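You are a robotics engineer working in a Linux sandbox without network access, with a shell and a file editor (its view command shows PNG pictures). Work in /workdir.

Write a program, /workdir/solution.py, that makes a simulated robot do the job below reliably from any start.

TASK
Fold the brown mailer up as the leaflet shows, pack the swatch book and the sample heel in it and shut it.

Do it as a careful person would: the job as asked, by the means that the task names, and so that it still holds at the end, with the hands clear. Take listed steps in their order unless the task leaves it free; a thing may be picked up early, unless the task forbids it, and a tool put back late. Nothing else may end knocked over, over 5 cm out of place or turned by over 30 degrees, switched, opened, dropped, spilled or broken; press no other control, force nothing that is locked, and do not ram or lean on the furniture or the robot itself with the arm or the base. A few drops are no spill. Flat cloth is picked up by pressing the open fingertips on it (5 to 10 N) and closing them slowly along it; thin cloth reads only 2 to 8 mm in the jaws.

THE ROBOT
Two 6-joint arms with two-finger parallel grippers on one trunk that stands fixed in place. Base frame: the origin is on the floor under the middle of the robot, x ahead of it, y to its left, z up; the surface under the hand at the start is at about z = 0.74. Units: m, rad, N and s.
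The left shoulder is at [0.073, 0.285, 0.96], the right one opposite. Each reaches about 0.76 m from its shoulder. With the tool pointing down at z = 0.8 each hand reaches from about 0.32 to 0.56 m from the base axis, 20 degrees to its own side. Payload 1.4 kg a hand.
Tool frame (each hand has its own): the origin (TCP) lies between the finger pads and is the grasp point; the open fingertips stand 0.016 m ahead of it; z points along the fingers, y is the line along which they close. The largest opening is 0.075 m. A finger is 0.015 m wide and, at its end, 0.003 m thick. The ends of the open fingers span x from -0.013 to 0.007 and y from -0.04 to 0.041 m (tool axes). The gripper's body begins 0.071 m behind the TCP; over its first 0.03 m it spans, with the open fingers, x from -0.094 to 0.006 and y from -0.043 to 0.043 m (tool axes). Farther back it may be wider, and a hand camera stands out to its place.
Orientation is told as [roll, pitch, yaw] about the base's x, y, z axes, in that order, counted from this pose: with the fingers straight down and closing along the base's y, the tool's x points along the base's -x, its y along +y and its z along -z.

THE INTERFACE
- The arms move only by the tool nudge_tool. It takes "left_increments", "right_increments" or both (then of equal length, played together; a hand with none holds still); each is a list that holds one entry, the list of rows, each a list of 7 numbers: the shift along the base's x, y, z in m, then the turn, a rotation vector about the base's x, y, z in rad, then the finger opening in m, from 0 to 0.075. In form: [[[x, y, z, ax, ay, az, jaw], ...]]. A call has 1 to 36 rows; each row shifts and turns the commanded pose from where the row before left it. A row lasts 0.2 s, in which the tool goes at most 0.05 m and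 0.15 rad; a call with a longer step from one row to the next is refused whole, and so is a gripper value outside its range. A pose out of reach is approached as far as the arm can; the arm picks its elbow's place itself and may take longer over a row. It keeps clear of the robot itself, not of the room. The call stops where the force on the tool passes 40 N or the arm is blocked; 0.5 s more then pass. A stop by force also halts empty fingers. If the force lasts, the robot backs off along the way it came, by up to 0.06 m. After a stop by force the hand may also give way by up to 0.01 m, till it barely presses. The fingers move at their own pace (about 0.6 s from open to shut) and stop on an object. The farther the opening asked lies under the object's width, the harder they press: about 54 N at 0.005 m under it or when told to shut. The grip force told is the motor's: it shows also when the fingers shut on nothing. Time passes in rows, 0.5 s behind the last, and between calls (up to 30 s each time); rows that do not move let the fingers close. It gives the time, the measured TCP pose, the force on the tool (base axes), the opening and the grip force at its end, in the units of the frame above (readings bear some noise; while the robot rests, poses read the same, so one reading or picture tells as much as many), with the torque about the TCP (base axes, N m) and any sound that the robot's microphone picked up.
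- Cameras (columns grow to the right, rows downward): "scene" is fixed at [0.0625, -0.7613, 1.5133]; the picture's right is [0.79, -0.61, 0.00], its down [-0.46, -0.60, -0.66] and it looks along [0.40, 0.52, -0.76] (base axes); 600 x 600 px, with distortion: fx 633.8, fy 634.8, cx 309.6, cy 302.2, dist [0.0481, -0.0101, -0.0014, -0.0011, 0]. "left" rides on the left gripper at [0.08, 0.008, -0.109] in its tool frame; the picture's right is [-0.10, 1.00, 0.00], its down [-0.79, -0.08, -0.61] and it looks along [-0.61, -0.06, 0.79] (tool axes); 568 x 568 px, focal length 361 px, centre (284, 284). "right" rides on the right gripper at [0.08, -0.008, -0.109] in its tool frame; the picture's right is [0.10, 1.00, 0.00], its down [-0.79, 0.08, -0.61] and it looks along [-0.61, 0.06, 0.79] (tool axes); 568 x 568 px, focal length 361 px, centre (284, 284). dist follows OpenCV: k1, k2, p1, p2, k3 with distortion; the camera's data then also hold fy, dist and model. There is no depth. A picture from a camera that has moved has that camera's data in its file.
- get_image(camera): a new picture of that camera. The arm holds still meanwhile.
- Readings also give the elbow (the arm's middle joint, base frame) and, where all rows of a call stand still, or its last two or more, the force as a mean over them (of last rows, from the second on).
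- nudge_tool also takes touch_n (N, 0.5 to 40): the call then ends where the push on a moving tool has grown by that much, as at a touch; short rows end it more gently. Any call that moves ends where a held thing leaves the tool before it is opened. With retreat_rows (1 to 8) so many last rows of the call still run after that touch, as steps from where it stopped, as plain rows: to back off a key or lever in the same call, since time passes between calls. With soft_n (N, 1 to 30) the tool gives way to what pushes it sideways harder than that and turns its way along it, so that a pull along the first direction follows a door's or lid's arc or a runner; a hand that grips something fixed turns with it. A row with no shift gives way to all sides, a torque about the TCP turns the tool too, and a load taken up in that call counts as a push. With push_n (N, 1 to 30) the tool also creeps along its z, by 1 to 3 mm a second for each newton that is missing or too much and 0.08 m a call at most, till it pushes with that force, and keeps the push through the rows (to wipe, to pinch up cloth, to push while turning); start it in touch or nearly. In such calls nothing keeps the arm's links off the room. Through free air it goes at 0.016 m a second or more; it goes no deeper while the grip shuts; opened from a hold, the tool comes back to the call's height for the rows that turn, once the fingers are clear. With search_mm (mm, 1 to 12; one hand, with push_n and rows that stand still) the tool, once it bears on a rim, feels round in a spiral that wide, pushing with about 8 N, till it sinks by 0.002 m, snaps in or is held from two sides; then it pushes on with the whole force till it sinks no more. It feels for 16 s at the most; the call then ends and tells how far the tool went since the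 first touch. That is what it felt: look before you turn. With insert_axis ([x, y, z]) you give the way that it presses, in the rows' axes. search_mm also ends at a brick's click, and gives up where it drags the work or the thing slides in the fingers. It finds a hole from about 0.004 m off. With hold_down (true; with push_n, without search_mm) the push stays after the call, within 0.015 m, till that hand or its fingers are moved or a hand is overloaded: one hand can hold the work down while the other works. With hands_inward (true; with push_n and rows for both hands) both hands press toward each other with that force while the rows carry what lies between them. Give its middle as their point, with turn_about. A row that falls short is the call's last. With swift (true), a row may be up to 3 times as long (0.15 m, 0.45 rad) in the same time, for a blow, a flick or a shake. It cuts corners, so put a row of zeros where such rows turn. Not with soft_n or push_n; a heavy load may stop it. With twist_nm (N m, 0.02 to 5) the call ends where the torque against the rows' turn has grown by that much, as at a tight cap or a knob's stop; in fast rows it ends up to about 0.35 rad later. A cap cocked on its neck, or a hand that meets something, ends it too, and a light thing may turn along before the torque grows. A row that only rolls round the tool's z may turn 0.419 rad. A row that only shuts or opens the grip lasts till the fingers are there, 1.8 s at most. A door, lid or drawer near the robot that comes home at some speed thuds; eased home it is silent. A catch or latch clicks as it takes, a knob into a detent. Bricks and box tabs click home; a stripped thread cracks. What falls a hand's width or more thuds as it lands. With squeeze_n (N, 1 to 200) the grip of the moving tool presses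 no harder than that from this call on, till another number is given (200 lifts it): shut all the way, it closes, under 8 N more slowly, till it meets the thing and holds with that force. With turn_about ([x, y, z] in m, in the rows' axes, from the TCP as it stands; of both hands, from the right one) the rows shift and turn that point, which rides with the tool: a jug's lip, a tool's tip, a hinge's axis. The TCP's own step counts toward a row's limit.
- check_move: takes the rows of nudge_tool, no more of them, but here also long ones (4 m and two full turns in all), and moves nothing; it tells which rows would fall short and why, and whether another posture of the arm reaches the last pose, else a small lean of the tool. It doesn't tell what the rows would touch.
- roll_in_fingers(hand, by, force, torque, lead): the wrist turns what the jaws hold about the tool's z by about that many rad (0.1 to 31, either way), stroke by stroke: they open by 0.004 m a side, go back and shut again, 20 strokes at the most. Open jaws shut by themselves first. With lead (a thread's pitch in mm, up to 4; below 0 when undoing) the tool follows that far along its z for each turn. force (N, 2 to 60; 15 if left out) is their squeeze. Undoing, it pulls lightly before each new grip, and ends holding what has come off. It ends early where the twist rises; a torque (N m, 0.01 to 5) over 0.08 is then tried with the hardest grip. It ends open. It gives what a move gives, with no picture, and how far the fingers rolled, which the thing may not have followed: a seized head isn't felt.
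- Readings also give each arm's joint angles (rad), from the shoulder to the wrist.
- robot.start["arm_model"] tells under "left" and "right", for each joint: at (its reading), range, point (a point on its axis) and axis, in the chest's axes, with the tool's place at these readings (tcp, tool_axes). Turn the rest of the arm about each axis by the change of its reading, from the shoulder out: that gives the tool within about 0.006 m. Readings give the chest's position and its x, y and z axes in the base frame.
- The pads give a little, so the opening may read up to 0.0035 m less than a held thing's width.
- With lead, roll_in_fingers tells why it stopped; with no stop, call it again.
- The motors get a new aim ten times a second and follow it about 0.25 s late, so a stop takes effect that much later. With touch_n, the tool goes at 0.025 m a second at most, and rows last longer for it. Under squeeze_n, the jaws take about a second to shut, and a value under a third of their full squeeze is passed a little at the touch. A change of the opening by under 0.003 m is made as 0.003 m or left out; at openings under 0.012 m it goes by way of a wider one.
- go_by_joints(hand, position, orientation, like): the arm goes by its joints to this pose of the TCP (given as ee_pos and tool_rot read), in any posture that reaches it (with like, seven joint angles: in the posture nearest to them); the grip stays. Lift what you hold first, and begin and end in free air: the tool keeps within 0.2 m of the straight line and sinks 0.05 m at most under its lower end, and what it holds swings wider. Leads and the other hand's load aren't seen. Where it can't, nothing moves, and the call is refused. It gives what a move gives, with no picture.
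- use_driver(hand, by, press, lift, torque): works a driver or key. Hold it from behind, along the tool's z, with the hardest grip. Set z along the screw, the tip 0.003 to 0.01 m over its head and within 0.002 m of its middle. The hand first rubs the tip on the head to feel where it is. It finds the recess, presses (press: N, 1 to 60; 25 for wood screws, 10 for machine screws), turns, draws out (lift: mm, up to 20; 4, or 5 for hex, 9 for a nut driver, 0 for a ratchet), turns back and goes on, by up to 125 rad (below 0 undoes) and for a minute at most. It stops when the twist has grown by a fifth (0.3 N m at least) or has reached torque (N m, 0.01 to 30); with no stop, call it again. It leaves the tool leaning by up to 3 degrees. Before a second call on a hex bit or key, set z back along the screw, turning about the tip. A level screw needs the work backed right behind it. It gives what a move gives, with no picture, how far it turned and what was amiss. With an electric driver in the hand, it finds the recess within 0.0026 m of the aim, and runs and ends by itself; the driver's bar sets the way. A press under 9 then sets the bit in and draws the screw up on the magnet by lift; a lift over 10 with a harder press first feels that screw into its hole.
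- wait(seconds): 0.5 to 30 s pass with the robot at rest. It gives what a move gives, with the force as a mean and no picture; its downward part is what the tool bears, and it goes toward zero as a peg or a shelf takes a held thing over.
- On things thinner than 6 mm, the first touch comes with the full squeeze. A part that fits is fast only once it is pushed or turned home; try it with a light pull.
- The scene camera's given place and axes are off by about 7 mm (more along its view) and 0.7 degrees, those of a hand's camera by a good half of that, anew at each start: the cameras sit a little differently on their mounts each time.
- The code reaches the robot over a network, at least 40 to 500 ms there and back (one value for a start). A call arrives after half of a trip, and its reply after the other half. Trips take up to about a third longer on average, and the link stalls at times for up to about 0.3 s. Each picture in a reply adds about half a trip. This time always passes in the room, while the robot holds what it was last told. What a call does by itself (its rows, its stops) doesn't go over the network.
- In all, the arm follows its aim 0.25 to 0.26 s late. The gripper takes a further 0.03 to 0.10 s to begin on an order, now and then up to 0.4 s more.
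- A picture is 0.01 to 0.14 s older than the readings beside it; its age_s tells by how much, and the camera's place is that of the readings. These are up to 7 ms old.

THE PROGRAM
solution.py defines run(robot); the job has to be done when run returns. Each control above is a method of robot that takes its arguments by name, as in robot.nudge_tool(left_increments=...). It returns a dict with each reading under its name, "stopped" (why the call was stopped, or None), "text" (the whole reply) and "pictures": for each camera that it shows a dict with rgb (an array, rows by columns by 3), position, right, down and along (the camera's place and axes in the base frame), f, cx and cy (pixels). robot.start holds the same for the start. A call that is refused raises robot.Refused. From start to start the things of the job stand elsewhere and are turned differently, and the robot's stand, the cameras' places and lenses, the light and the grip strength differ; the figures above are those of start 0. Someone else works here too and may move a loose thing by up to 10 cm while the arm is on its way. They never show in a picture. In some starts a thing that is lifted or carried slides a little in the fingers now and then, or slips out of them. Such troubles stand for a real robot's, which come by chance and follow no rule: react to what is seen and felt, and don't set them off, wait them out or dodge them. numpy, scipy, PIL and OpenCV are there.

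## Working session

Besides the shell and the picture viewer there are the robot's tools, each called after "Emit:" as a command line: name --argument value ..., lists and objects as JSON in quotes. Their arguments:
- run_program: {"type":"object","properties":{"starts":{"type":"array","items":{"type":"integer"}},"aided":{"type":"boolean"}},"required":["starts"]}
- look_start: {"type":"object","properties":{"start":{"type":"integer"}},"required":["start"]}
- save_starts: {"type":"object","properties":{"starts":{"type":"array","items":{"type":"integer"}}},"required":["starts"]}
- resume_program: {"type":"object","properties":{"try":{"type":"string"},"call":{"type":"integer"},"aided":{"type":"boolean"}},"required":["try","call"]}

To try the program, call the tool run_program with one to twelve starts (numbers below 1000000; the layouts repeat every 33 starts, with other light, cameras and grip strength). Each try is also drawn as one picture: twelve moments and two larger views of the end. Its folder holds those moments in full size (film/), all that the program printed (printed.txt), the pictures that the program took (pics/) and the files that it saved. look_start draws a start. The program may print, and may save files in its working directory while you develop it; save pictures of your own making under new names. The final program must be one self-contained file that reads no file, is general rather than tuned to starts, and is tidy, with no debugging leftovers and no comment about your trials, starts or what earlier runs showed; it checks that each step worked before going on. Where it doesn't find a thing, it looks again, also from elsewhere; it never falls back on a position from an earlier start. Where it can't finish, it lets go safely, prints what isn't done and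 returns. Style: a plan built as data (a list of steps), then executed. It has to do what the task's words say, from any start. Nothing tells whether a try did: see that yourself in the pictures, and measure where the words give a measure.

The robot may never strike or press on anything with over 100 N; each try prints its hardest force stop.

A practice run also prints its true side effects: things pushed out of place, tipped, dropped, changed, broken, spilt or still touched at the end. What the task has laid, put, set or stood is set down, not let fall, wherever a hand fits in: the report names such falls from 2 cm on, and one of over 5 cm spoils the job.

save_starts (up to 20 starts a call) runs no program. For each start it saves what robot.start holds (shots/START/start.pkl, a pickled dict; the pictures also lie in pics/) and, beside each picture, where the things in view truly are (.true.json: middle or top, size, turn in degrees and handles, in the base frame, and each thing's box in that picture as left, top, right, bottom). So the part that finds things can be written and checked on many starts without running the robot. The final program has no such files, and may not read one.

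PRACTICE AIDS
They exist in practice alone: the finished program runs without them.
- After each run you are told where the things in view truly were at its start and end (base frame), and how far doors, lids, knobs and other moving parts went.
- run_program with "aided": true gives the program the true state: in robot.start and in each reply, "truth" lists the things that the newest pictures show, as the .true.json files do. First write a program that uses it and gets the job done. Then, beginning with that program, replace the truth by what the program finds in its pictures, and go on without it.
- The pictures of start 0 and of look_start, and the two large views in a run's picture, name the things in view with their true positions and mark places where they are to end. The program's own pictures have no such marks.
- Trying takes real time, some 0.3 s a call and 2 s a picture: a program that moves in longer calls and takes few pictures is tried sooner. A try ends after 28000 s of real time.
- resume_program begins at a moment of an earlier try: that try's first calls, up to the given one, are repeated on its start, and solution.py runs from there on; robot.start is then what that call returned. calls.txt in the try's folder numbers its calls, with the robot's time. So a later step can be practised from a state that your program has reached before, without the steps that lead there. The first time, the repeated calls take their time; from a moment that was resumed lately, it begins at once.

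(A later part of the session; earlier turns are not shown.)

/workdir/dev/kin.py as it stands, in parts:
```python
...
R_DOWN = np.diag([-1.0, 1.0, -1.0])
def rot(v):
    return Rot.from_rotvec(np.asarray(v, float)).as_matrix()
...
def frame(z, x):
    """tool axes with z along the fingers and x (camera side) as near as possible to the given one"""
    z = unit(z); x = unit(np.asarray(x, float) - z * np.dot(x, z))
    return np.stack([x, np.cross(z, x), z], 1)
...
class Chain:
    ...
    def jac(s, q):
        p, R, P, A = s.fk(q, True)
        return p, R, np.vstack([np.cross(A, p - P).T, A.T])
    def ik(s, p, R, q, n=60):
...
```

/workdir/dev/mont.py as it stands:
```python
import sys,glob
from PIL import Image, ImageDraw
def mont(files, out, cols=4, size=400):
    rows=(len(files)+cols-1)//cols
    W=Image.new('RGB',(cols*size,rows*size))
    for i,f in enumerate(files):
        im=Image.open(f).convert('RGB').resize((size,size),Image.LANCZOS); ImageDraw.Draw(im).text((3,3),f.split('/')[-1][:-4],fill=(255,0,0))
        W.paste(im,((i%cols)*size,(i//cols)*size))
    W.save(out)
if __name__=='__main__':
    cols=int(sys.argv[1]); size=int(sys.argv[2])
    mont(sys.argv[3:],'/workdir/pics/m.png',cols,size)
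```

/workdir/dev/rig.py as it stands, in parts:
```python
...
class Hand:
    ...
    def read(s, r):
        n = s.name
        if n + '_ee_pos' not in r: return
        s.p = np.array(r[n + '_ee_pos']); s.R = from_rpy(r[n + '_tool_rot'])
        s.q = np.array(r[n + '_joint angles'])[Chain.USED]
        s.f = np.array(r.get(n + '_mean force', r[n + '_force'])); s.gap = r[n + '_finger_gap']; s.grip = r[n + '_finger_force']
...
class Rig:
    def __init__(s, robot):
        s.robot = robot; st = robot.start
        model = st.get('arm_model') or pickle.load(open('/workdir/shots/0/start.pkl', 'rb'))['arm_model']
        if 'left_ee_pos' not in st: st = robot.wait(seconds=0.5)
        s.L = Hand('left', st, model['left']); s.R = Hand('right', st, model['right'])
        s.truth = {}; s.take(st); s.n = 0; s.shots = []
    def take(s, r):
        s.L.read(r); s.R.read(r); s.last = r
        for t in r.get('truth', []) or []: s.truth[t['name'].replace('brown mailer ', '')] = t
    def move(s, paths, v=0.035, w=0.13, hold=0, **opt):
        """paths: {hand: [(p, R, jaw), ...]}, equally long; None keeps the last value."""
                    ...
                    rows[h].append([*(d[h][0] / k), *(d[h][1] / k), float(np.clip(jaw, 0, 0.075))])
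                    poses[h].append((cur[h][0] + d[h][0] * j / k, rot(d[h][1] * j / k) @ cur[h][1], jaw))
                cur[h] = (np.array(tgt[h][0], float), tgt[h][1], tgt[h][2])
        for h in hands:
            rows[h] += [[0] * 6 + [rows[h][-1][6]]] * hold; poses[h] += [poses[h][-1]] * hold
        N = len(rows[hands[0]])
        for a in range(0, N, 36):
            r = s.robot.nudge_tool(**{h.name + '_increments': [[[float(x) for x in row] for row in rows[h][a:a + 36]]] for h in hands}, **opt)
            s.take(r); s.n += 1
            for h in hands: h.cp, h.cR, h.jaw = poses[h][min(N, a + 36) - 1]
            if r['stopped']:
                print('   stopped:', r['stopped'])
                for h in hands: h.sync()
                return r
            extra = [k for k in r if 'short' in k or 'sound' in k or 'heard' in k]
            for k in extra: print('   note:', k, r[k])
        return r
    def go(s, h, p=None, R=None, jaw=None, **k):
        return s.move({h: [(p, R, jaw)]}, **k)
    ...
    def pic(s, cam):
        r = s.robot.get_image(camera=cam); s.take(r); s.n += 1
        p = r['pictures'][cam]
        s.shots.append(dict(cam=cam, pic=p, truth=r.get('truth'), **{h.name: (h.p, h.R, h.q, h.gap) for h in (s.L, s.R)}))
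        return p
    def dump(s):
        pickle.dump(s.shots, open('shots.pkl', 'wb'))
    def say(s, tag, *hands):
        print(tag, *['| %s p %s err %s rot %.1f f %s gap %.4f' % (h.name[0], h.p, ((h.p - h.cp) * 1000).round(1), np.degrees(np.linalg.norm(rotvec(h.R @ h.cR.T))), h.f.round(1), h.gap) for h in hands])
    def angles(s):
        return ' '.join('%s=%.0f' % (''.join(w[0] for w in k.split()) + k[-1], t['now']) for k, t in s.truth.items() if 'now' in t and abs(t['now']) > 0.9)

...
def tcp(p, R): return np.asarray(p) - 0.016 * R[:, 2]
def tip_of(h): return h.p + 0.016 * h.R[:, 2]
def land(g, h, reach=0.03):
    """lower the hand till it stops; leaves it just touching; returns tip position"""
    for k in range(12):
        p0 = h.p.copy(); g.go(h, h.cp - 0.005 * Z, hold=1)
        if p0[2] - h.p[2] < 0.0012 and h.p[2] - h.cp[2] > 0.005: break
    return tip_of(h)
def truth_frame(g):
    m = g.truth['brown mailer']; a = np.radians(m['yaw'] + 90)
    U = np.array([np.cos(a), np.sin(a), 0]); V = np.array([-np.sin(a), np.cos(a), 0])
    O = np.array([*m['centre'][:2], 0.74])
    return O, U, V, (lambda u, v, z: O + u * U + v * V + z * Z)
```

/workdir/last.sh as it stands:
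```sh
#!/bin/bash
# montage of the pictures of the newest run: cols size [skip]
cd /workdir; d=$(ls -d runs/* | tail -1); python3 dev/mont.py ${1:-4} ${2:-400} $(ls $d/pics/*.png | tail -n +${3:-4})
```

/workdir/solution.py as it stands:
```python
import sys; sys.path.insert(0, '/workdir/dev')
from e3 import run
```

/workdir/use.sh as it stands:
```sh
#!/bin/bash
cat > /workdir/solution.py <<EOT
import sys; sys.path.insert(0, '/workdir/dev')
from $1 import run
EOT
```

Emit:
run_program --starts '[0]' --aided true

```text
start 0: the program ran to its end; ended at 36 s after 26 calls; force stops 0; side effects: mailer is still touched; picture: runs/007_start0/film.png
truly, at the start (base frame, m): brown mailer middle [0.33, -0.109, 0.741], turned -84.0 degrees; swatch book middle [0.415, 0.182, 0.748], turned -70.0 degrees; brown mailer inside top [0.334, -0.109, 0.743], turned -84.0 degrees; sample heel middle [0.379, -0.516, 0.748], turned 25.0 degrees; brown mailer left outer wall middle [0.315, 0.025, 0.741], turned to 0.0 degrees (shut 90.0, open 0.0); brown mailer left wall top middle [0.311, 0.059, 0.741], turned to 0.0 degrees (shut 90.0, open 0.0); brown mailer left front ear middle [0.222, 0.008, 0.741], turned to -0.0 degrees (shut 90.0, open 0.0); brown mailer left inner wall middle [0.307, 0.094, 0.741], turned to 0.0 degrees (shut 90.0, open 0.0); brown mailer left back ear middle [0.409, 0.029, 0.741], turned to 0.0 degrees (shut 90.0, open 0.0); brown mailer front wall middle [0.235, -0.12, 0.741], turned to 0.0 degrees (shut 90.0, open 0.0); brown mailer right wall top middle [0.349, -0.278, 0.741], turned to 0.0 degrees (shut 90.0, open 0.0); brown mailer right inner wall middle [0.353, -0.312, 0.741], turned to 0.0 degrees (shut 90.0, open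 0.0); brown mailer back wall middle [0.425, -0.099, 0.741], turned to -0.0 degrees (shut 90.0, open 0.0); brown mailer right outer wall middle [0.345, -0.243, 0.741], turned to 0.0 degrees (shut 90.0, open 0.0); brown mailer right front ear middle [0.251, -0.248, 0.741], turned to -0.0 degrees (shut 90.0, open 0.0); brown mailer right back ear middle [0.438, -0.227, 0.741], turned to 0.0 degrees (shut 90.0, open 0.0)
truly, at the end (base frame, m): brown mailer middle [0.33, -0.108, 0.741], turned -84.0 degrees; swatch book middle [0.415, 0.182, 0.748], turned -70.0 degrees; brown mailer inside top [0.334, -0.108, 0.743], turned -84.0 degrees; sample heel middle [0.379, -0.516, 0.748], turned 25.0 degrees; brown mailer right inner wall middle [0.352, -0.311, 0.742], turned to -0.0 degrees (shut 90.0, open 0.0); brown mailer right wall top middle [0.348, -0.277, 0.742], turned to -0.0 degrees (shut 90.0, open 0.0); brown mailer left outer wall middle [0.315, 0.026, 0.742], turned to 0.0 degrees (shut 90.0, open 0.0); brown mailer right outer wall middle [0.344, -0.242, 0.742], turned to 0.0 degrees (shut 90.0, open 0.0); brown mailer back wall middle [0.425, -0.098, 0.742], turned to 0.0 degrees (shut 90.0, open 0.0); brown mailer left back ear middle [0.409, 0.03, 0.742], turned to 0.0 degrees (shut 90.0, open 0.0); brown mailer left wall top middle [0.311, 0.061, 0.742], turned to -0.0 degrees (shut 90.0, open 0.0); brown mailer front wall middle [0.235, -0.119, 0.742], turned to 0.0 degrees (shut 90.0, open 0.0); brown mailer left front ear middle [0.222, 0.009, 0.742], turned to 0.0 degrees (shut 90.0, open 0.0); brown mailer right front ear middle [0.25, -0.246, 0.742], turned to 0.0 degrees (shut 90.0, open 0.0); brown mailer right back ear middle [0.437, -0.226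, 0.742], turned to 0.0 degrees (shut 90.0, open 0.0); brown mailer left inner wall middle [0.308, 0.095, 0.742], turned to -0.0 degrees (shut 90.0, open 0.0)
truly, parts that move: brown mailer left outer wall turns from 90 (shut) to 0 (open) degrees: 0 at the start, 0 to 0 on the way, 0 at the end; brown mailer left wall top turns from 90 (shut) to 0 (open) degrees: 0 at the start, 0 to 0 on the way, -0 at the end; brown mailer left front ear turns from 90 (shut) to 0 (open) degrees: -0 at the start, -0 to -0 on the way, 0 at the end; brown mailer left inner wall turns from 90 (shut) to 0 (open) degrees: 0 at the start, 0 to 0 on the way, -0 at the end; brown mailer left back ear turns from 90 (shut) to 0 (open) degrees: 0 at the start, 0 to 0 on the way, 0 at the end; brown mailer front wall turns from 90 (shut) to 0 (open) degrees: 0 at the start, 0 to 0 on the way, 0 at the end; brown mailer right wall top turns from 90 (shut) to 0 (open) degrees: 0 at the start, 0 to 0 on the way, -0 at the end; brown mailer right inner wall turns from 90 (shut) to 0 (open) degrees: 0 at the start, 0 to 0 on the way, -0 at the end
in -0.2541 | r p [ 0.3581 -0.3718  0.7543] err [ 1.  -4.9  2.4] rot 0.5 f [ 0.8 -1.4  1.7] gap 0.0000
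in -0.2494 | r p [ 0.359  -0.3669  0.7543] err [ 2.5 -6.   2.4] rot 0.8 f [ 0.2 -2.1  1.1] gap 0.0000
in -0.2448 | r p [ 0.3589 -0.3623  0.7541] err [ 3.  -7.3  2.2] rot 1.2 f [ 0.  -1.9  0.1] gap 0.0000
in -0.2399 | r p [ 0.3594 -0.3572  0.7545] err [ 4.2 -8.2  2.6] rot 1.6 f [ 0.4 -2.5  1.6] gap 0.0000
in -0.2366 | r p [ 0.3595 -0.3539  0.7544] err [  4.9 -10.9   2.5] rot 1.7 f [ 0.  -3.1  2.6] gap 0.0000

up | r p [ 0.3593 -0.3534  0.7549] err [  4.9 -12.4  -3. ] rot 2.3 f [ 1.5 -4.8  0.6] gap 0.0000

up | r p [ 0.3579 -0.3447  0.7596] err [ 3.7 -5.7 -4.3] rot 1.6 f [ 0.8 -0.7 -0.3] gap 0.0000

up | r p [ 0.3529 -0.3398  0.7662] err [-1.1 -2.7 -3.7] rot 0.7 f [ 0.8 -0.6 -0.8] gap 0.0000

up | r p [ 0.353  -0.3373  0.7725] err [-0.8 -2.2 -3.4] rot 0.6 f [ 1.  -0.6 -0.2] gap 0.0000

up | r p [ 0.3526 -0.3345  0.7796] err [-1.  -1.4 -2.3] rot 0.5 f [ 0.6 -0.7 -0.3] gap 0.0000

up | r p [ 0.3529 -0.3314  0.7848] err [-0.4 -0.3 -3.1] rot 0.5 f [-0.  -0.3 -0.6] gap 0.0000
```

```bash
/workdir/last.sh 4 350
```

```text
(no output)
```

View /workdir/pics/m.png

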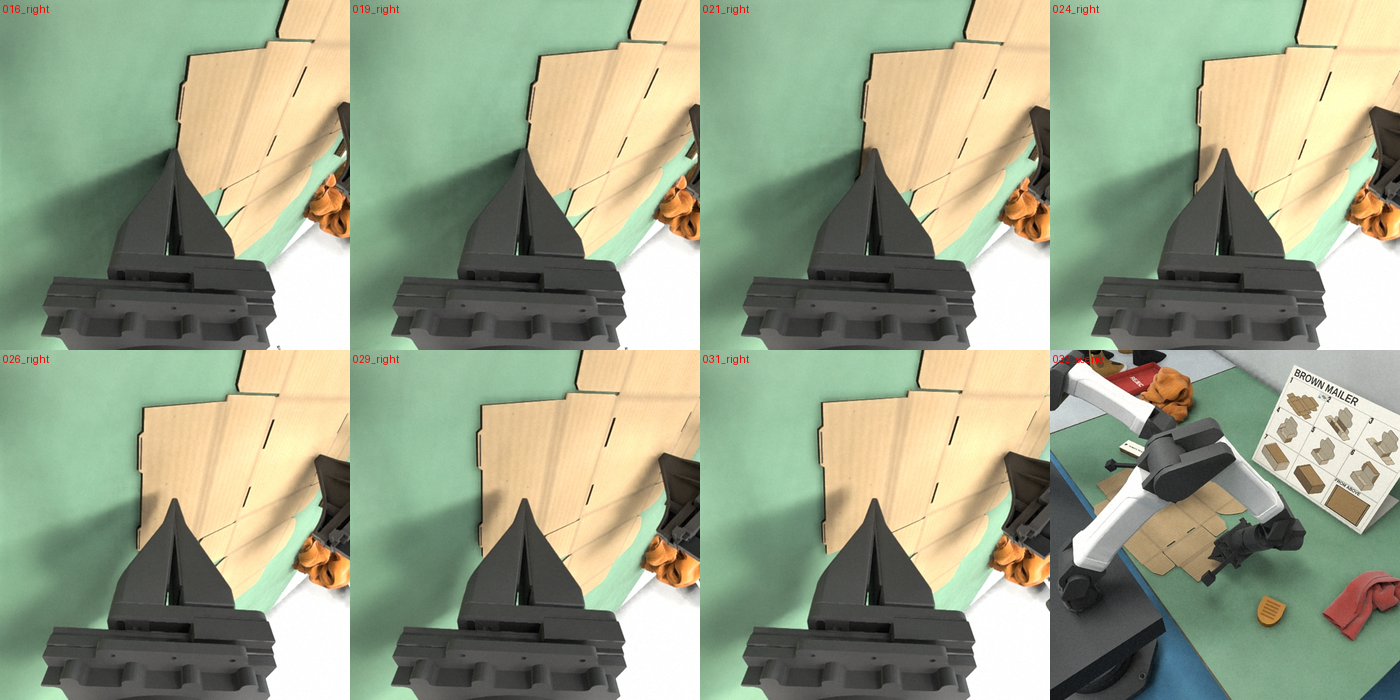

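```bash
cd /workdir/dev && cat > e3.py <<'EOF'
from rig import *
def run(robot):
    g = Rig(robot); L, R = g.L, g.R
    O, U, V, B = truth_frame(g)
    RL = rot([0, 0, -0.6]) @ R_DOWN
    g.move({L: [(tcp(B(0, 0.04, 0.05), RL), RL, 0.0)], R: [(B(0, -0.255, 0.1),)]}, hold=2)
    g.move({L: [(tcp(B(0, 0.04, -0.02), RL),)]}, v=0.01)
    for name, tilt, jaw in [('closed10', 0.15, 0.0), ('open20', 0.35, 0.04), ('open45', 0.8, 0.04)]:
        RR = frame(V * np.sin(tilt) - Z * np.cos(tilt), -U)
        off = RR[:, 1] * (jaw / 2) * np.sign(RR[:, 1] @ V)
        g.go(R, tcp(B(0, -0.25, 0.05), RR) + off, RR, jaw, hold=2)
        g.go(R, tcp(B(0, -0.25, 0.012), RR) + off, v=0.01)
        land(g, R); g.go(R, np.r_[R.cp[:2], R.p[2] - 0.002])
        g.go(R, R.cp + 0.030 * V, v=0.003, hold=1); g.say(name + ' in %.4f' % ((tip_of(R) - off - O) @ V), R)
        s = ''
        for k in range(3):
            g.go(R, R.cp + 0.01 * Z + 0.002 * V, v=0.002, hold=2); g.pic('right'); s += ' / ' + g.angles()
        print(s); g.say('up', R)
        g.go(R, R.cp - 0.04 * V + 0.01 * Z); g.pic('right'); print('released', g.angles())
    g.dump()
EOF
/workdir/use.sh e3
```

```text
(no output)
```

Emit:
run_program --starts '[0]' --aided true

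```text
start 0: the program ran to its end; ended at 79 s after 50 calls; force stops 0; side effects: mailer is still touched; picture: runs/008_start0/film.png
truly, at the start (base frame, m): brown mailer middle [0.33, -0.109, 0.741], turned -84.0 degrees; swatch book middle [0.415, 0.182, 0.748], turned -70.0 degrees; brown mailer inside top [0.334, -0.109, 0.743], turned -84.0 degrees; sample heel middle [0.379, -0.516, 0.748], turned 25.0 degrees; brown mailer left outer wall middle [0.315, 0.025, 0.741], turned to 0.0 degrees (shut 90.0, open 0.0); brown mailer left wall top middle [0.311, 0.059, 0.741], turned to 0.0 degrees (shut 90.0, open 0.0); brown mailer left front ear middle [0.222, 0.008, 0.741], turned to -0.0 degrees (shut 90.0, open 0.0); brown mailer left inner wall middle [0.307, 0.094, 0.741], turned to 0.0 degrees (shut 90.0, open 0.0); brown mailer left back ear middle [0.409, 0.029, 0.741], turned to 0.0 degrees (shut 90.0, open 0.0); brown mailer front wall middle [0.235, -0.12, 0.741], turned to 0.0 degrees (shut 90.0, open 0.0); brown mailer right wall top middle [0.349, -0.278, 0.741], turned to 0.0 degrees (shut 90.0, open 0.0); brown mailer right inner wall middle [0.353, -0.312, 0.741], turned to 0.0 degrees (shut 90.0, open 0.0); brown mailer back wall middle [0.425, -0.099, 0.741], turned to -0.0 degrees (shut 90.0, open 0.0); brown mailer right outer wall middle [0.345, -0.243, 0.741], turned to 0.0 degrees (shut 90.0, open 0.0); brown mailer right front ear middle [0.251, -0.248, 0.741], turned to -0.0 degrees (shut 90.0, open 0.0); brown mailer right back ear middle [0.438, -0.227, 0.741], turned to 0.0 degrees (shut 90.0, open 0.0)
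truly, at the end (base frame, m): brown mailer middle [0.33, -0.107, 0.741], turned -83.0 degrees; swatch book middle [0.415, 0.182, 0.748], turned -70.0 degrees; brown mailer inside top [0.334, -0.107, 0.743], turned -83.0 degrees; sample heel middle [0.379, -0.516, 0.748], turned 25.0 degrees; brown mailer left outer wall middle [0.315, 0.027, 0.742], turned to 0.0 degrees (shut 90.0, open 0.0); brown mailer right inner wall middle [0.354, -0.31, 0.743], turned to 0.9 degrees (shut 90.0, open 0.0); brown mailer back wall middle [0.425, -0.096, 0.741], turned to -0.0 degrees (shut 90.0, open 0.0); brown mailer right wall top middle [0.35, -0.276, 0.742], turned to 1.1 degrees (shut 90.0, open 0.0); brown mailer left back ear middle [0.409, 0.032, 0.742], turned to 0.0 degrees (shut 90.0, open 0.0); brown mailer left wall top middle [0.311, 0.062, 0.742], turned to -0.0 degrees (shut 90.0, open 0.0); brown mailer front wall middle [0.236, -0.118, 0.742], turned to 0.0 degrees (shut 90.0, open 0.0); brown mailer left front ear middle [0.222, 0.01, 0.742], turned to 0.0 degrees (shut 90.0, open 0.0); brown mailer right outer wall middle [0.346, -0.241, 0.742], turned to 0.4 degrees (shut 90.0, open 0.0); brown mailer left inner wall middle [0.307, 0.096, 0.742], turned to -0.0 degrees (shut 90.0, open 0.0); brown mailer right front ear middle [0.252, -0.246, 0.742], turned to 0.0 degrees (shut 90.0, open 0.0); brown mailer right back ear middle [0.439, -0.224, 0.742], turned to 0.0 degrees (shut 90.0, open 0.0)
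truly, parts that move: brown mailer left outer wall turns from 90 (shut) to 0 (open) degrees: 0 at the start, 0 to 0 on the way, 0 at the end; brown mailer left wall top turns from 90 (shut) to 0 (open) degrees: 0 at the start, 0 to 0 on the way, -0 at the end; brown mailer left front ear turns from 90 (shut) to 0 (open) degrees: -0 at the start, -0 to -0 on the way, 0 at the end; brown mailer left inner wall turns from 90 (shut) to 0 (open) degrees: 0 at the start, 0 to 0 on the way, -0 at the end; brown mailer left back ear turns from 90 (shut) to 0 (open) degrees: 0 at the start, 0 to 0 on the way, 0 at the end; brown mailer front wall turns from 90 (shut) to 0 (open) degrees: 0 at the start, 0 to 0 on the way, 0 at the end; brown mailer right wall top turns from 90 (shut) to 0 (open) degrees: 0 at the start, 0 to 4.7 on the way, 1.1 at the end; brown mailer right inner wall turns from 90 (shut) to 0 (open) degrees: 0 at the start, 0 to 4.2 on the way, 0.9 at the end
closed10 in -0.2380 | r p [ 0.3574 -0.3469  0.7547] err [  4.2 -16.7   2.1] rot 3.4 f [-0.7 -1.8  3. ] gap 0.0000
 / rowl=2 / rwtp=3 riwl=2 rowl=4 / rwtp=5 riwl=4 rowl=6
up | r p [ 0.3569 -0.3405  0.7802] err [  4.3 -16.3  -2.4] rot 3.3 f [ 1.  -3.6 -0.5] gap 0.0000
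released 
open20 in -0.2327 | r p [ 0.3549 -0.3266  0.7619] err [  3.3 -12.    2.1] rot 1.5 f [ 1.2 -2.4  2.2] gap 0.0403
 / rowl=1 / rwtp=2 riwl=2 rowl=4 / rwtp=5 riwl=4 rowl=6
up | r p [ 0.3544 -0.3231  0.7856] err [  3.4 -14.5  -4.2] rot 2.6 f [ 0.4 -3.4 -0.7] gap 0.0403
released 
open45 in -0.2335 | r p [ 0.3557 -0.3384  0.7683] err [  3.  -13.    2.5] rot 1.5 f [ 1.1 -5.3  3.5] gap 0.0403
 /  / rwtp=1 / rwtp=1
up | r p [ 0.3518 -0.3232  0.794 ] err [-0.3 -3.8 -1.8] rot 0.6 f [ 0.7 -0.6 -0.9] gap 0.0403
released rwtp=1
```

```bash
/workdir/last.sh 4 300
```

```text
(no output)
```

View /workdir/pics/m.png

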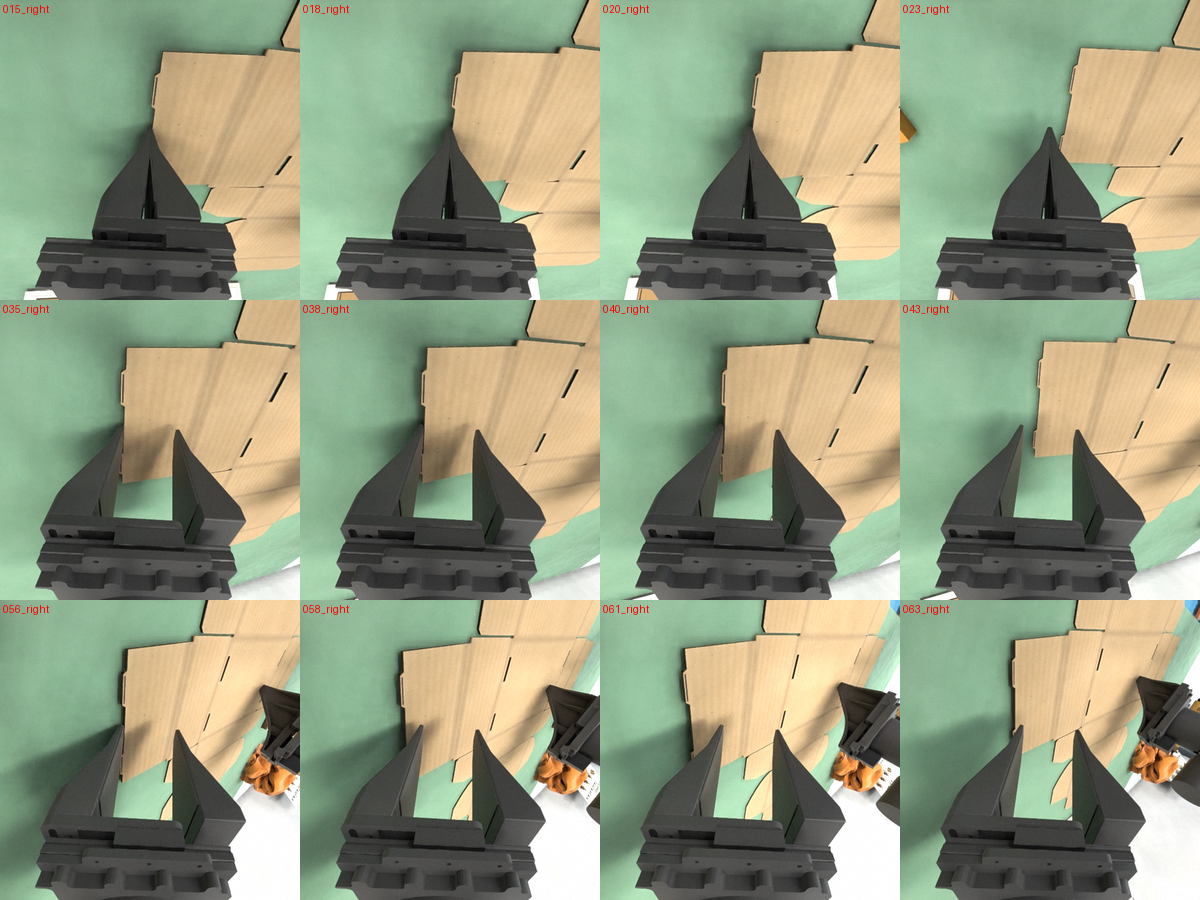

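```bash
cd /workdir/dev && cat > e4.py <<'EOF'
from rig import *
def run(robot):
    g = Rig(robot); L, R = g.L, g.R
    O, U, V, B = truth_frame(g)
    RL = frame(-Z * np.cos(0.6) - V * np.sin(0.6), -U)
    def RR(t): return frame(U * np.sin(t) - Z * np.cos(t), -V)
    def arc(th, r): th = np.radians(th); return B(-0.064 - r * np.cos(th), -0.05, r * np.sin(th))
    g.move({L: [(B(0.03, 0.15, 0.2), R_DOWN), (tcp(B(0.03, 0.08, 0.05), RL), RL, 0.0)], R: [(B(-0.12, -0.12, 0.2), RR(0.15)), (tcp(B(-0.142, -0.05, 0.05), RR(0.15)), RR(0.15), 0.0)]}, hold=2)
    g.move({L: [(tcp(B(0.03, 0.08, -0.02), RL),)], R: [(tcp(B(-0.142, -0.05, 0.012), RR(0.15)),)]}, v=0.01)
    t = land(g, R); dz = (t[2] - 0.74) * Z; g.go(R, np.r_[R.cp[:2], R.p[2] - 0.002]); print('dz', dz)
    g.go(R, R.cp + 0.027 * U, v=0.003, hold=1); g.say('in %.4f' % ((tip_of(R) - O) @ U), R)
    def to(*pts):
        g.move({R: [(tcp(arc(th, r) + dz, RR(t)), RR(t)) for th, r, t in pts]}, v=0.005, hold=2); g.pic('right'); g.say(str(pts[-1]) + g.angles(), R)
    to((10, 0.051, 0.15), (20, 0.051, 0.15))
    to((35, 0.051, 0.2), (50, 0.051, 0.3))
    to((60, 0.051, 0.4), (70, 0.048, 0.5))
    to((40, 0.07, 0.5))
    to((40, 0.045, 0.6), (60, 0.045, 0.6), (85, 0.045, 0.6))
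    to((60, 0.045, 0.6), (30, 0.045, 0.6))
    to((60, 0.045, 0.6), (85, 0.045, 0.6), (115, 0.045, 0.6))
    to((85, 0.045, 0.6), (50, 0.045, 0.6))
    to((85, 0.045, 0.6), (115, 0.045, 0.6), (150, 0.045, 0.4))
    to((115, 0.045, 0.6), (85, 0.045, 0.6), (60, 0.045, 0.6))
    for k in range(2):
        g.take(robot.wait(seconds=15)); g.pic('right'); print(g.angles())
    g.dump()
EOF
/workdir/use.sh e4
```

```text
(no output)
```

Emit:
run_program --starts '[5]' --aided true

```text
start 5: the program ran to its end; ended at 80 s after 32 calls; force stops 0; side effects: mailer is still touched; picture: runs/009_start5/film.png
truly, at the start (base frame, m): brown mailer middle [0.395, -0.087, 0.741], turned -88.0 degrees; swatch book middle [0.324, 0.266, 0.748], turned 124.0 degrees; brown mailer inside top [0.399, -0.087, 0.743], turned -88.0 degrees; sample heel middle [0.369, -0.461, 0.748], turned 30.0 degrees; brown mailer left front ear middle [0.297, 0.039, 0.741], turned to -0.0 degrees (shut 90.0, open 0.0); brown mailer left wall top middle [0.39, 0.083, 0.741], turned to 0.0 degrees (shut 90.0, open 0.0); brown mailer left outer wall middle [0.391, 0.048, 0.741], turned to 0.0 degrees (shut 90.0, open 0.0); brown mailer left inner wall middle [0.389, 0.117, 0.741], turned to 0.0 degrees (shut 90.0, open 0.0); brown mailer right front ear middle [0.305, -0.218, 0.741], turned to -0.0 degrees (shut 90.0, open 0.0); brown mailer left back ear middle [0.485, 0.045, 0.741], turned to 0.0 degrees (shut 90.0, open 0.0); brown mailer right outer wall middle [0.4, -0.222, 0.741], turned to 0.0 degrees (shut 90.0, open 0.0); brown mailer right wall top middle [0.401, -0.257, 0.741], turned to 0.0 degrees (shut 90.0, open 0.0); brown mailer right inner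 wall middle [0.402, -0.291, 0.741], turned to 0.0 degrees (shut 90.0, open 0.0); brown mailer front wall middle [0.3, -0.09, 0.741], turned to 0.0 degrees (shut 90.0, open 0.0); brown mailer right back ear middle [0.494, -0.212, 0.741], turned to 0.0 degrees (shut 90.0, open 0.0); brown mailer back wall middle [0.491, -0.084, 0.741], turned to -0.0 degrees (shut 90.0, open 0.0)
truly, at the end (base frame, m): brown mailer middle [0.403, -0.094, 0.741], turned -86.0 degrees; swatch book middle [0.324, 0.266, 0.748], turned 124.0 degrees; brown mailer inside top [0.407, -0.094, 0.743], turned -86.0 degrees; brown mailer left outer wall middle [0.394, 0.041, 0.741], turned to 0.0 degrees (shut 90.0, open 0.0); brown mailer front wall middle [0.308, -0.1, 0.742], turned to 0.2 degrees (shut 90.0, open 0.0); brown mailer left back ear middle [0.488, 0.04, 0.742], turned to 0.0 degrees (shut 90.0, open 0.0); brown mailer left wall top middle [0.391, 0.075, 0.741], turned to -0.0 degrees (shut 90.0, open 0.0); brown mailer right front ear middle [0.317, -0.229, 0.742], turned to -0.0 degrees (shut 90.0, open 0.0); brown mailer back wall middle [0.498, -0.088, 0.741], turned to 0.0 degrees (shut 90.0, open 0.0); brown mailer left inner wall middle [0.389, 0.11, 0.741], turned to 0.0 degrees (shut 90.0, open 0.0); brown mailer left front ear middle [0.3, 0.028, 0.742], turned to 0.0 degrees (shut 90.0, open 0.0); brown mailer right outer wall middle [0.411, -0.229, 0.741], turned to -0.0 degrees (shut 90.0, open 0.0); brown mailer left lid wing middle [0.585, 0.034, 0.742], turned to 0.0 degrees (shut 90.0, open 0.0); brown mailer lid middle [0.592, -0.082, 0.741], turned to -0.0 degrees (shut 90.0, open 0.0); brown mailer right back ear middle [0.505, -0.216, 0.742], turned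 to 0.0 degrees (shut 90.0, open 0.0); brown mailer right lid wing middle [0.6, -0.197, 0.742], turned to 0.0 degrees (shut 90.0, open 0.0)
truly, parts that move: brown mailer left front ear turns from 90 (shut) to 0 (open) degrees: -0 at the start, -0 to -0 on the way, 0 at the end; brown mailer left wall top turns from 90 (shut) to 0 (open) degrees: 0 at the start, 0 to 0 on the way, -0 at the end; brown mailer left outer wall turns from 90 (shut) to 0 (open) degrees: 0 at the start, 0 to 0 on the way, 0 at the end; brown mailer left inner wall turns from 90 (shut) to 0 (open) degrees: 0 at the start, 0 to 0 on the way, 0 at the end; brown mailer right front ear turns from 90 (shut) to 0 (open) degrees: -0 at the start, -0 to -0 on the way, -0 at the end; brown mailer left back ear turns from 90 (shut) to 0 (open) degrees: 0 at the start, 0 to 0 on the way, 0 at the end; brown mailer right outer wall turns from 90 (shut) to 0 (open) degrees: 0 at the start, 0 to 0 on the way, -0 at the end; brown mailer right wall top turns from 90 (shut) to 0 (open) degrees: 0 at the start, 0 to 0 on the way, 0 at the end
dz [0.     0.     0.0012]
in -0.1298 | r p [ 0.2656 -0.1443  0.7573] err [-13.8  -3.2   2.3] rot 3.0 f [-6.4  1.   9.9] gap 0.0000
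(20, 0.051, 0.15) | r p [ 0.2793 -0.1405  0.7712] err [-3.2  0.5 -3.2] rot 1.1 f [-0.2 -0.1 -0.6] gap 0.0000
(50, 0.051, 0.3) | r p [ 0.2953 -0.1418  0.7935] err [ 0.  -1.3 -2. ] rot 0.6 f [ 0.6 -0.2 -0.5] gap 0.0000
(70, 0.048, 0.5) | r p [ 0.3088 -0.1405  0.7991] err [ 0.1 -0.5 -1.2] rot 0.5 f [ 0.3  0.2 -0.3] gap 0.0000
(40, 0.07, 0.5) | r p [ 0.2724 -0.1408  0.7987] err [ 0.9  0.5 -1.5] rot 0.5 f [ 0.9  0.6 -0.3] gap 0.0000
(85, 0.045, 0.6) | r p [ 0.3199 -0.141   0.7977] err [ 0.1 -1.3 -1.5] rot 0.1 f [-0.7 -0.3 -0.1] gap 0.0000
(30, 0.045, 0.6) | r p [ 0.287  -0.1411  0.7762] err [ 2.2 -0.2 -0.7] rot 0.3 f [ 0.2 -0.1  0.9] gap 0.0000
(115, 0.045, 0.6) | r p [ 0.3422 -0.1399  0.7944] err [-0.6 -1.  -0.8] rot 0.1 f [-1.1 -0.6  0.7] gap 0.0000
(50, 0.045, 0.6) | r p [ 0.2965 -0.1407  0.7882] err [ 1.7 -0.2 -0.6] rot 0.4 f [ 0.3 -0.1  0.8] gap 0.0000
(150, 0.045, 0.4) | r p [ 0.3648 -0.1386  0.7795] err [-0.7 -0.5  1.1] rot 0.4 f [-1.1 -1.1  0.4] gap 0.0000
(60, 0.045, 0.6) | r p [ 0.3021 -0.1408  0.7907] err [ 0.8 -0.5 -2.6] rot 0.4 f [ 0.6  0.5 -0.4] gap 0.0000
```

```bash
/workdir/last.sh 4 300
```

```text
(no output)
```

View /workdir/pics/m.png

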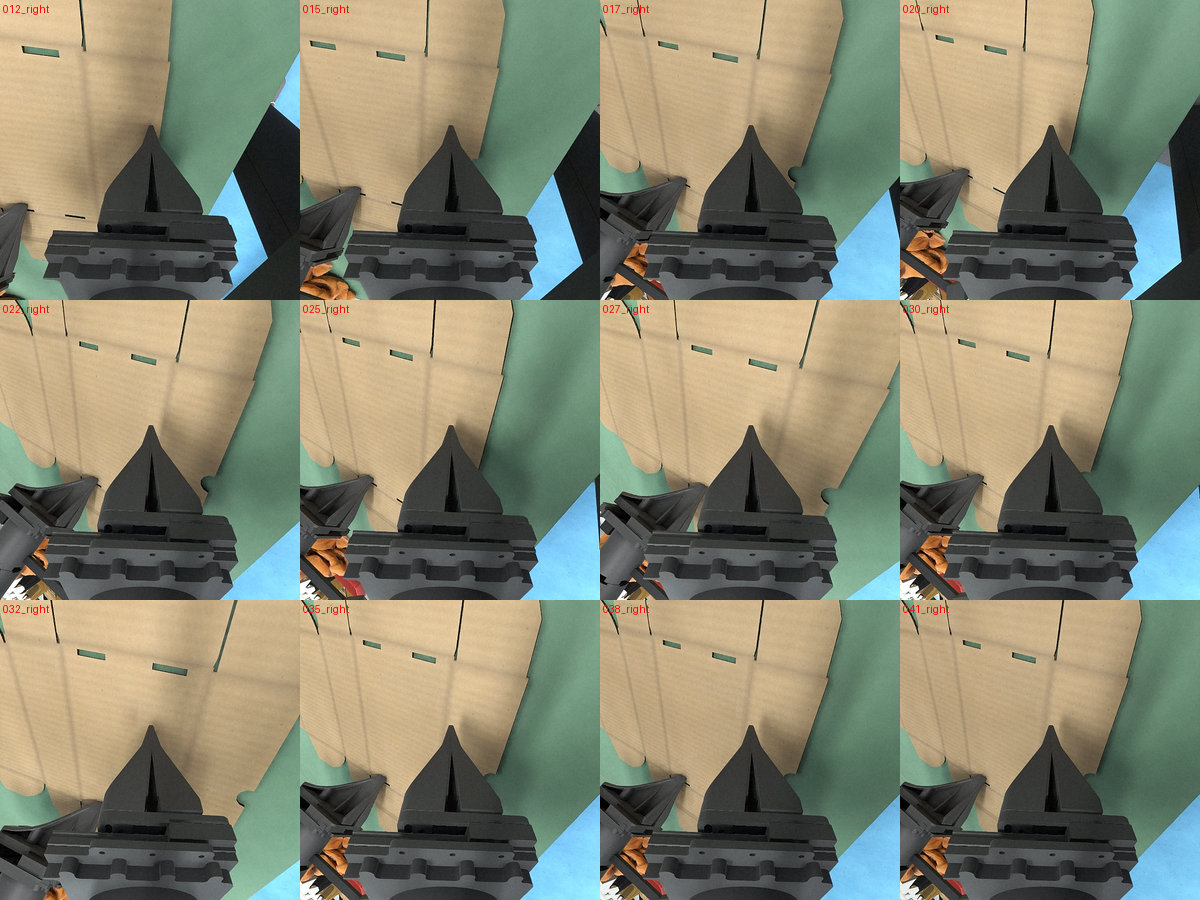

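```bash
cd /workdir/dev && python3 - <<'EOF'
s=open('rig.py').read()
s=s.replace("s.take(r); s.n += 1\n            for h in hands: h.cp, h.cR, h.jaw = poses[h][min(N, a + 36) - 1]\n","s.take(r); s.n += 1\n            for h in hands: h.cp, h.cR, h.jaw = poses[h][min(N, a + 36) - 1]\n            s.log += [(h.name, h.cp, h.cR, h.p, h.R, h.q, h.f, np.array(r[h.name + '_wrist_torque']), hold) for h in hands]\n")
s=s.replace("s.shots = []","s.shots = []; s.log = []")
s=s.replace("pickle.dump(s.shots, open('shots.pkl', 'wb'))","pickle.dump(s.shots, open('shots.pkl', 'wb')); pickle.dump(s.log, open('log.pkl', 'wb'))")
open('rig.py','w').write(s)
EOF
cat > e4.py <<'EOF'
from rig import *
def run(robot):
    g = Rig(robot); L, R = g.L, g.R
    O, U, V, B = truth_frame(g)
    RL = frame(-Z * np.cos(0.3) - V * np.sin(0.3), -U)
    def RR(t): return frame(U * np.sin(t) - Z * np.cos(t), -V)
    JAW = 0.06
    def pad(p, t): return tcp(p, RR(t)) + RR(t)[:, 1] * JAW / 2 * np.sign(RR(t)[:, 1] @ U)
    def arc(th, r): th = np.radians(th); return B(-0.064 - r * np.cos(th), -0.06, r * np.sin(th))
    g.move({L: [(B(0.03, 0.15, 0.2), R_DOWN), (tcp(B(0.03, 0.085, 0.05), RL), RL, 0.0)], R: [(B(-0.12, -0.12, 0.2), RR(0.25)), (pad(B(-0.138, -0.06, 0.05), 0.25), RR(0.25), JAW)]}, hold=2)
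    g.move({L: [(tcp(B(0.03, 0.085, -0.0), RL),)], R: [(pad(B(-0.138, -0.06, 0.012), 0.25),)]}, v=0.01, hold=3)
    for k in range(4): g.go(L, L.cp - 0.01 * Z, hold=4)
    g.say('hold', L)
    land(g, R); dz = (R.p[2] - pad(B(0, 0, 0), 0.25)[2]) * Z; g.go(R, np.r_[R.cp[:2], R.p[2] - 0.0005]); print('dz', dz)
    for k in range(5):
        g.go(R, R.cp + 0.006 * U, v=0.003, hold=3); g.say('in', R)
    def to(*pts):
        g.move({R: [(pad(arc(th, r) + dz, t), RR(t)) for th, r, t in pts]}, v=0.004, hold=3); g.pic('right'); g.say(str(pts[-1]) + g.angles(), R)
    to((5, 0.044, 0.25))
    to((10, 0.044, 0.25))
    to((20, 0.044, 0.25))
    to((35, 0.044, 0.3), (50, 0.046, 0.4))
    g.dump()
EOF
/workdir/use.sh e4
```

```text
(no output)
```

Emit:
run_program --starts '[5]' --aided true

```text
start 5: the program ran to its end; ended at 36 s after 23 calls; force stops 0; side effects: mailer is still touched; picture: runs/010_start5/film.png
truly, at the start (base frame, m): brown mailer middle [0.395, -0.087, 0.741], turned -88.0 degrees; swatch book middle [0.324, 0.266, 0.748], turned 124.0 degrees; brown mailer inside top [0.399, -0.087, 0.743], turned -88.0 degrees; sample heel middle [0.369, -0.461, 0.748], turned 30.0 degrees; brown mailer left front ear middle [0.297, 0.039, 0.741], turned to -0.0 degrees (shut 90.0, open 0.0); brown mailer left wall top middle [0.39, 0.083, 0.741], turned to 0.0 degrees (shut 90.0, open 0.0); brown mailer left outer wall middle [0.391, 0.048, 0.741], turned to 0.0 degrees (shut 90.0, open 0.0); brown mailer left inner wall middle [0.389, 0.117, 0.741], turned to 0.0 degrees (shut 90.0, open 0.0); brown mailer right front ear middle [0.305, -0.218, 0.741], turned to -0.0 degrees (shut 90.0, open 0.0); brown mailer left back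 ear middle [0.485, 0.045, 0.741], turned to 0.0 degrees (shut 90.0, open 0.0); brown mailer right outer wall middle [0.4, -0.222, 0.741], turned to 0.0 degrees (shut 90.0, open 0.0); brown mailer right wall top middle [0.401, -0.257, 0.741], turned to 0.0 degrees (shut 90.0, open 0.0); brown mailer right inner wall middle [0.402, -0.291, 0.741], turned to 0.0 degrees (shut 90.0, open 0.0); brown mailer front wall middle [0.3, -0.09, 0.741], turned to 0.0 degrees (shut 90.0, open 0.0); brown mailer right back ear middle [0.494, -0.212, 0.741], turned to 0.0 degrees (shut 90.0, open 0.0); brown mailer back wall middle [0.491, -0.084, 0.741], turned to -0.0 degrees (shut 90.0, open 0.0)
truly, at the end (base frame, m): brown mailer middle [0.401, -0.091, 0.741], turned -85.0 degrees; swatch book middle [0.324, 0.266, 0.748], turned 124.0 degrees; brown mailer inside top [0.405, -0.09, 0.743], turned -85.0 degrees; brown mailer left outer wall middle [0.39, 0.044, 0.742], turned to 0.0 degrees (shut 90.0, open 0.0); brown mailer left back ear middle [0.484, 0.046, 0.742], turned to 0.0 degrees (shut 90.0, open 0.0); brown mailer left wall top middle [0.387, 0.079, 0.742], turned to -0.0 degrees (shut 90.0, open 0.0); brown mailer front wall middle [0.307, -0.099, 0.742], turned to 0.3 degrees (shut 90.0, open 0.0); brown mailer right front ear middle [0.319, -0.227, 0.742], turned to 0.0 degrees (shut 90.0, open 0.0); brown mailer back wall middle [0.497, -0.082, 0.741], turned to 0.0 degrees (shut 90.0, open 0.0); brown mailer left inner wall middle [0.384, 0.113, 0.742], turned to -0.0 degrees (shut 90.0, open 0.0); brown mailer right outer wall middle [0.413, -0.225, 0.742], turned to 0.0 degrees (shut 90.0, open 0.0); brown mailer left front ear middle [0.296, 0.029,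 0.742], turned to 0.0 degrees (shut 90.0, open 0.0); brown mailer right wall top middle [0.416, -0.26, 0.742], turned to -0.0 degrees (shut 90.0, open 0.0); brown mailer left lid wing middle [0.582, 0.041, 0.742], turned to 0.0 degrees (shut 90.0, open 0.0); brown mailer right inner wall middle [0.419, -0.294, 0.742], turned to -0.0 degrees (shut 90.0, open 0.0); brown mailer lid middle [0.59, -0.074, 0.742], turned to -0.0 degrees (shut 90.0, open 0.0)
truly, parts that move: brown mailer left front ear turns from 90 (shut) to 0 (open) degrees: -0 at the start, -0 to -0 on the way, 0 at the end; brown mailer left wall top turns from 90 (shut) to 0 (open) degrees: 0 at the start, 0 to 0 on the way, -0 at the end; brown mailer left outer wall turns from 90 (shut) to 0 (open) degrees: 0 at the start, 0 to 0 on the way, 0 at the end; brown mailer left inner wall turns from 90 (shut) to 0 (open) degrees: 0 at the start, 0 to 0 on the way, -0 at the end; brown mailer right front ear turns from 90 (shut) to 0 (open) degrees: -0 at the start, -0 to -0 on the way, 0 at the end; brown mailer left back ear turns from 90 (shut) to 0 (open) degrees: 0 at the start, 0 to 0 on the way, 0 at the end; brown mailer right outer wall turns from 90 (shut) to 0 (open) degrees: 0 at the start, 0 to 0 on the way, 0 at the end; brown mailer right wall top turns from 90 (shut) to 0 (open) degrees: 0 at the start, 0 to 0 on the way, -0 at the end
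hold | l p [0.4252 0.0037 0.7593] err [ 3.3 -0.  44. ] rot 1.2 f [-3.   5.7 15.4] gap 0.0000
dz [0.     0.     0.0022]
in | r p [ 0.2889 -0.1504  0.7655] err [-1.4  0.3  0.9] rot 0.2 f [-1.2 -0.4  0.8] gap 0.0600
in | r p [ 0.291  -0.1511  0.7648] err [-5.3 -0.6  0.2] rot 0.8 f [-1.7  0.4  2.7] gap 0.0601
in | r p [ 0.2937 -0.1529  0.7645] err [-8.6 -2.6 -0.1] rot 1.6 f [-1.6 -0.4  1.1] gap 0.0601
in | r p [ 0.2974 -0.1546  0.7638] err [-10.9  -4.5  -0.8] rot 2.4 f [-2.5 -0.6  2.3] gap 0.0601
in | r p [ 0.2995 -0.1559  0.7634] err [-14.8  -6.   -1.2] rot 3.2 f [-3.8 -0.2  3.4] gap 0.0602
(5, 0.044, 0.25) | r p [ 0.2999 -0.1562  0.7638] err [-14.5  -6.3  -5.1] rot 3.2 f [-2.  -0.1 -0.4] gap 0.0601
(10, 0.044, 0.25) | r p [ 0.3024 -0.1564  0.766 ] err [-12.5  -6.6  -6.7] rot 3.1 f [-1.2  0.  -0.6] gap 0.0601
(20, 0.044, 0.25) | r p [ 0.3133 -0.1494  0.7762] err [-3.6  0.4 -3.9] rot 0.8 f [ 0.   0.  -0.6] gap 0.0600
(50, 0.046, 0.4) | r p [ 0.3236 -0.1501  0.8016] err [-1.4 -0.6 -2.2] rot 0.6 f [ 0.4  0.5 -0.1] gap 0.0600
```

```bash
/workdir/last.sh 4 400
```

```text
(no output)
```

View /workdir/pics/m.png

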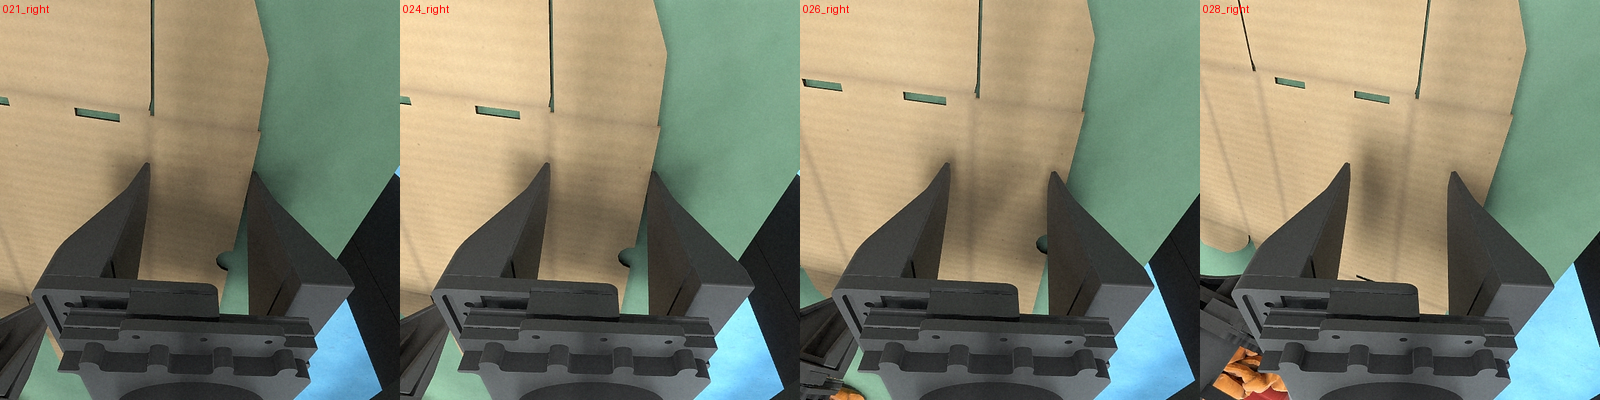

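```bash
cd /workdir/dev && cat > t4.py <<'EOF'
from rig import *
import sys
s=pickle.load(open(f'../shots/0/start.pkl','rb'))
C={h:Chain(s['arm_model'][h]) for h in ('left','right')}
for name,cp,cR,p,R,q,f,t,hold in pickle.load(open(sys.argv[1],'rb')):
    if hold<3: continue
    c=C[name]; qc,e=c.ik(cp,cR,q); pm,Rm,J=c.jac(q)
    tau=J.T@np.r_[f,t]
    print(name[0],((pm-p)*1000).round(1),'dq',((q-qc)*1000).round(0),'tau',tau.round(2))
EOF
python3 t4.py ../runs/010_start5/log.pkl
```

```text
l [-0.4  0.  -0.5] dq [ -1.  -9. -13.  17.   5.  -2.] tau [-0.06 -0.51 -0.23  0.03 -0.02 -0.02]
r [ 0.2 -0.1  0. ] dq [ 1.  3. -8.  4. -0.  4.] tau [ 0.04 -0.15 -0.07  0.02  0.01 -0.02]
l [ 0.2 -0.   0.1] dq [ -3. -30. -16.  39.   2.  -2.] tau [-0.53 -2.1  -0.81  0.25 -0.1   0.01]
l [0.1 0.3 0.1] dq [ -5. -48. -18.  61.  -5.  -2.] tau [-0.49 -2.96 -0.72  0.75 -0.27  0.02]
l [0.2 0.1 0.4] dq [-10. -66. -21.  84. -19.  -3.] tau [-1.1  -4.48 -1.32  0.9  -0.31  0.01]
l [-0.  -0.3  0.2] dq [-10. -87. -20. 104. -21.  -2.] tau [-1.2  -5.79 -1.6   1.19 -0.47 -0.06]
r [-0.1 -0.2 -0. ] dq [ 4. -4. -1.  8.  1.  6.] tau [ 0.11  0.02  0.38  0.26 -0.05  0.02]
r [-0.2 -0.1 -0.2] dq [10. -4.  2. 18. -3. 11.] tau [ 0.35 -0.4   0.07  0.28 -0.22  0.05]
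r [-0.3 -0.2 -0.3] dq [10. -5.  5. 31. -6. 15.] tau [ 0.13  0.07  0.54  0.39 -0.1   0.07]
r [-0.   0.4  0.3] dq [  9.  -6.   6.  41. -10.  14.] tau [ 0.22 -0.04  0.74  0.62 -0.11  0.08]
r [-0.6  0.1 -0.4] dq [ 11.  -5.   8.  55. -15.  17.] tau [ 0.52 -0.24  0.81  0.73 -0.3   0.13]
r [-0.1  0.8 -0. ] dq [ 11.   8.  10.  38. -15.  16.] tau [ 0.23  0.45  0.78  0.41 -0.26  0.11]
r [ 0.3  0.8 -0.1] dq [  5.  17.   7.  28. -14.  11.] tau [ 0.15  0.33  0.5   0.23 -0.18  0.09]
r [-0.4  0.  -0.1] dq [  4.  12.   1.   1. -10.   8.] tau [-0.01  0.13  0.07 -0.01 -0.08  0.03]
r [0.7 0.8 0.3] dq [-1.  7. -3.  2. -6. -0.] tau [ 0.11 -0.07 -0.26 -0.15 -0.09 -0.04]
```

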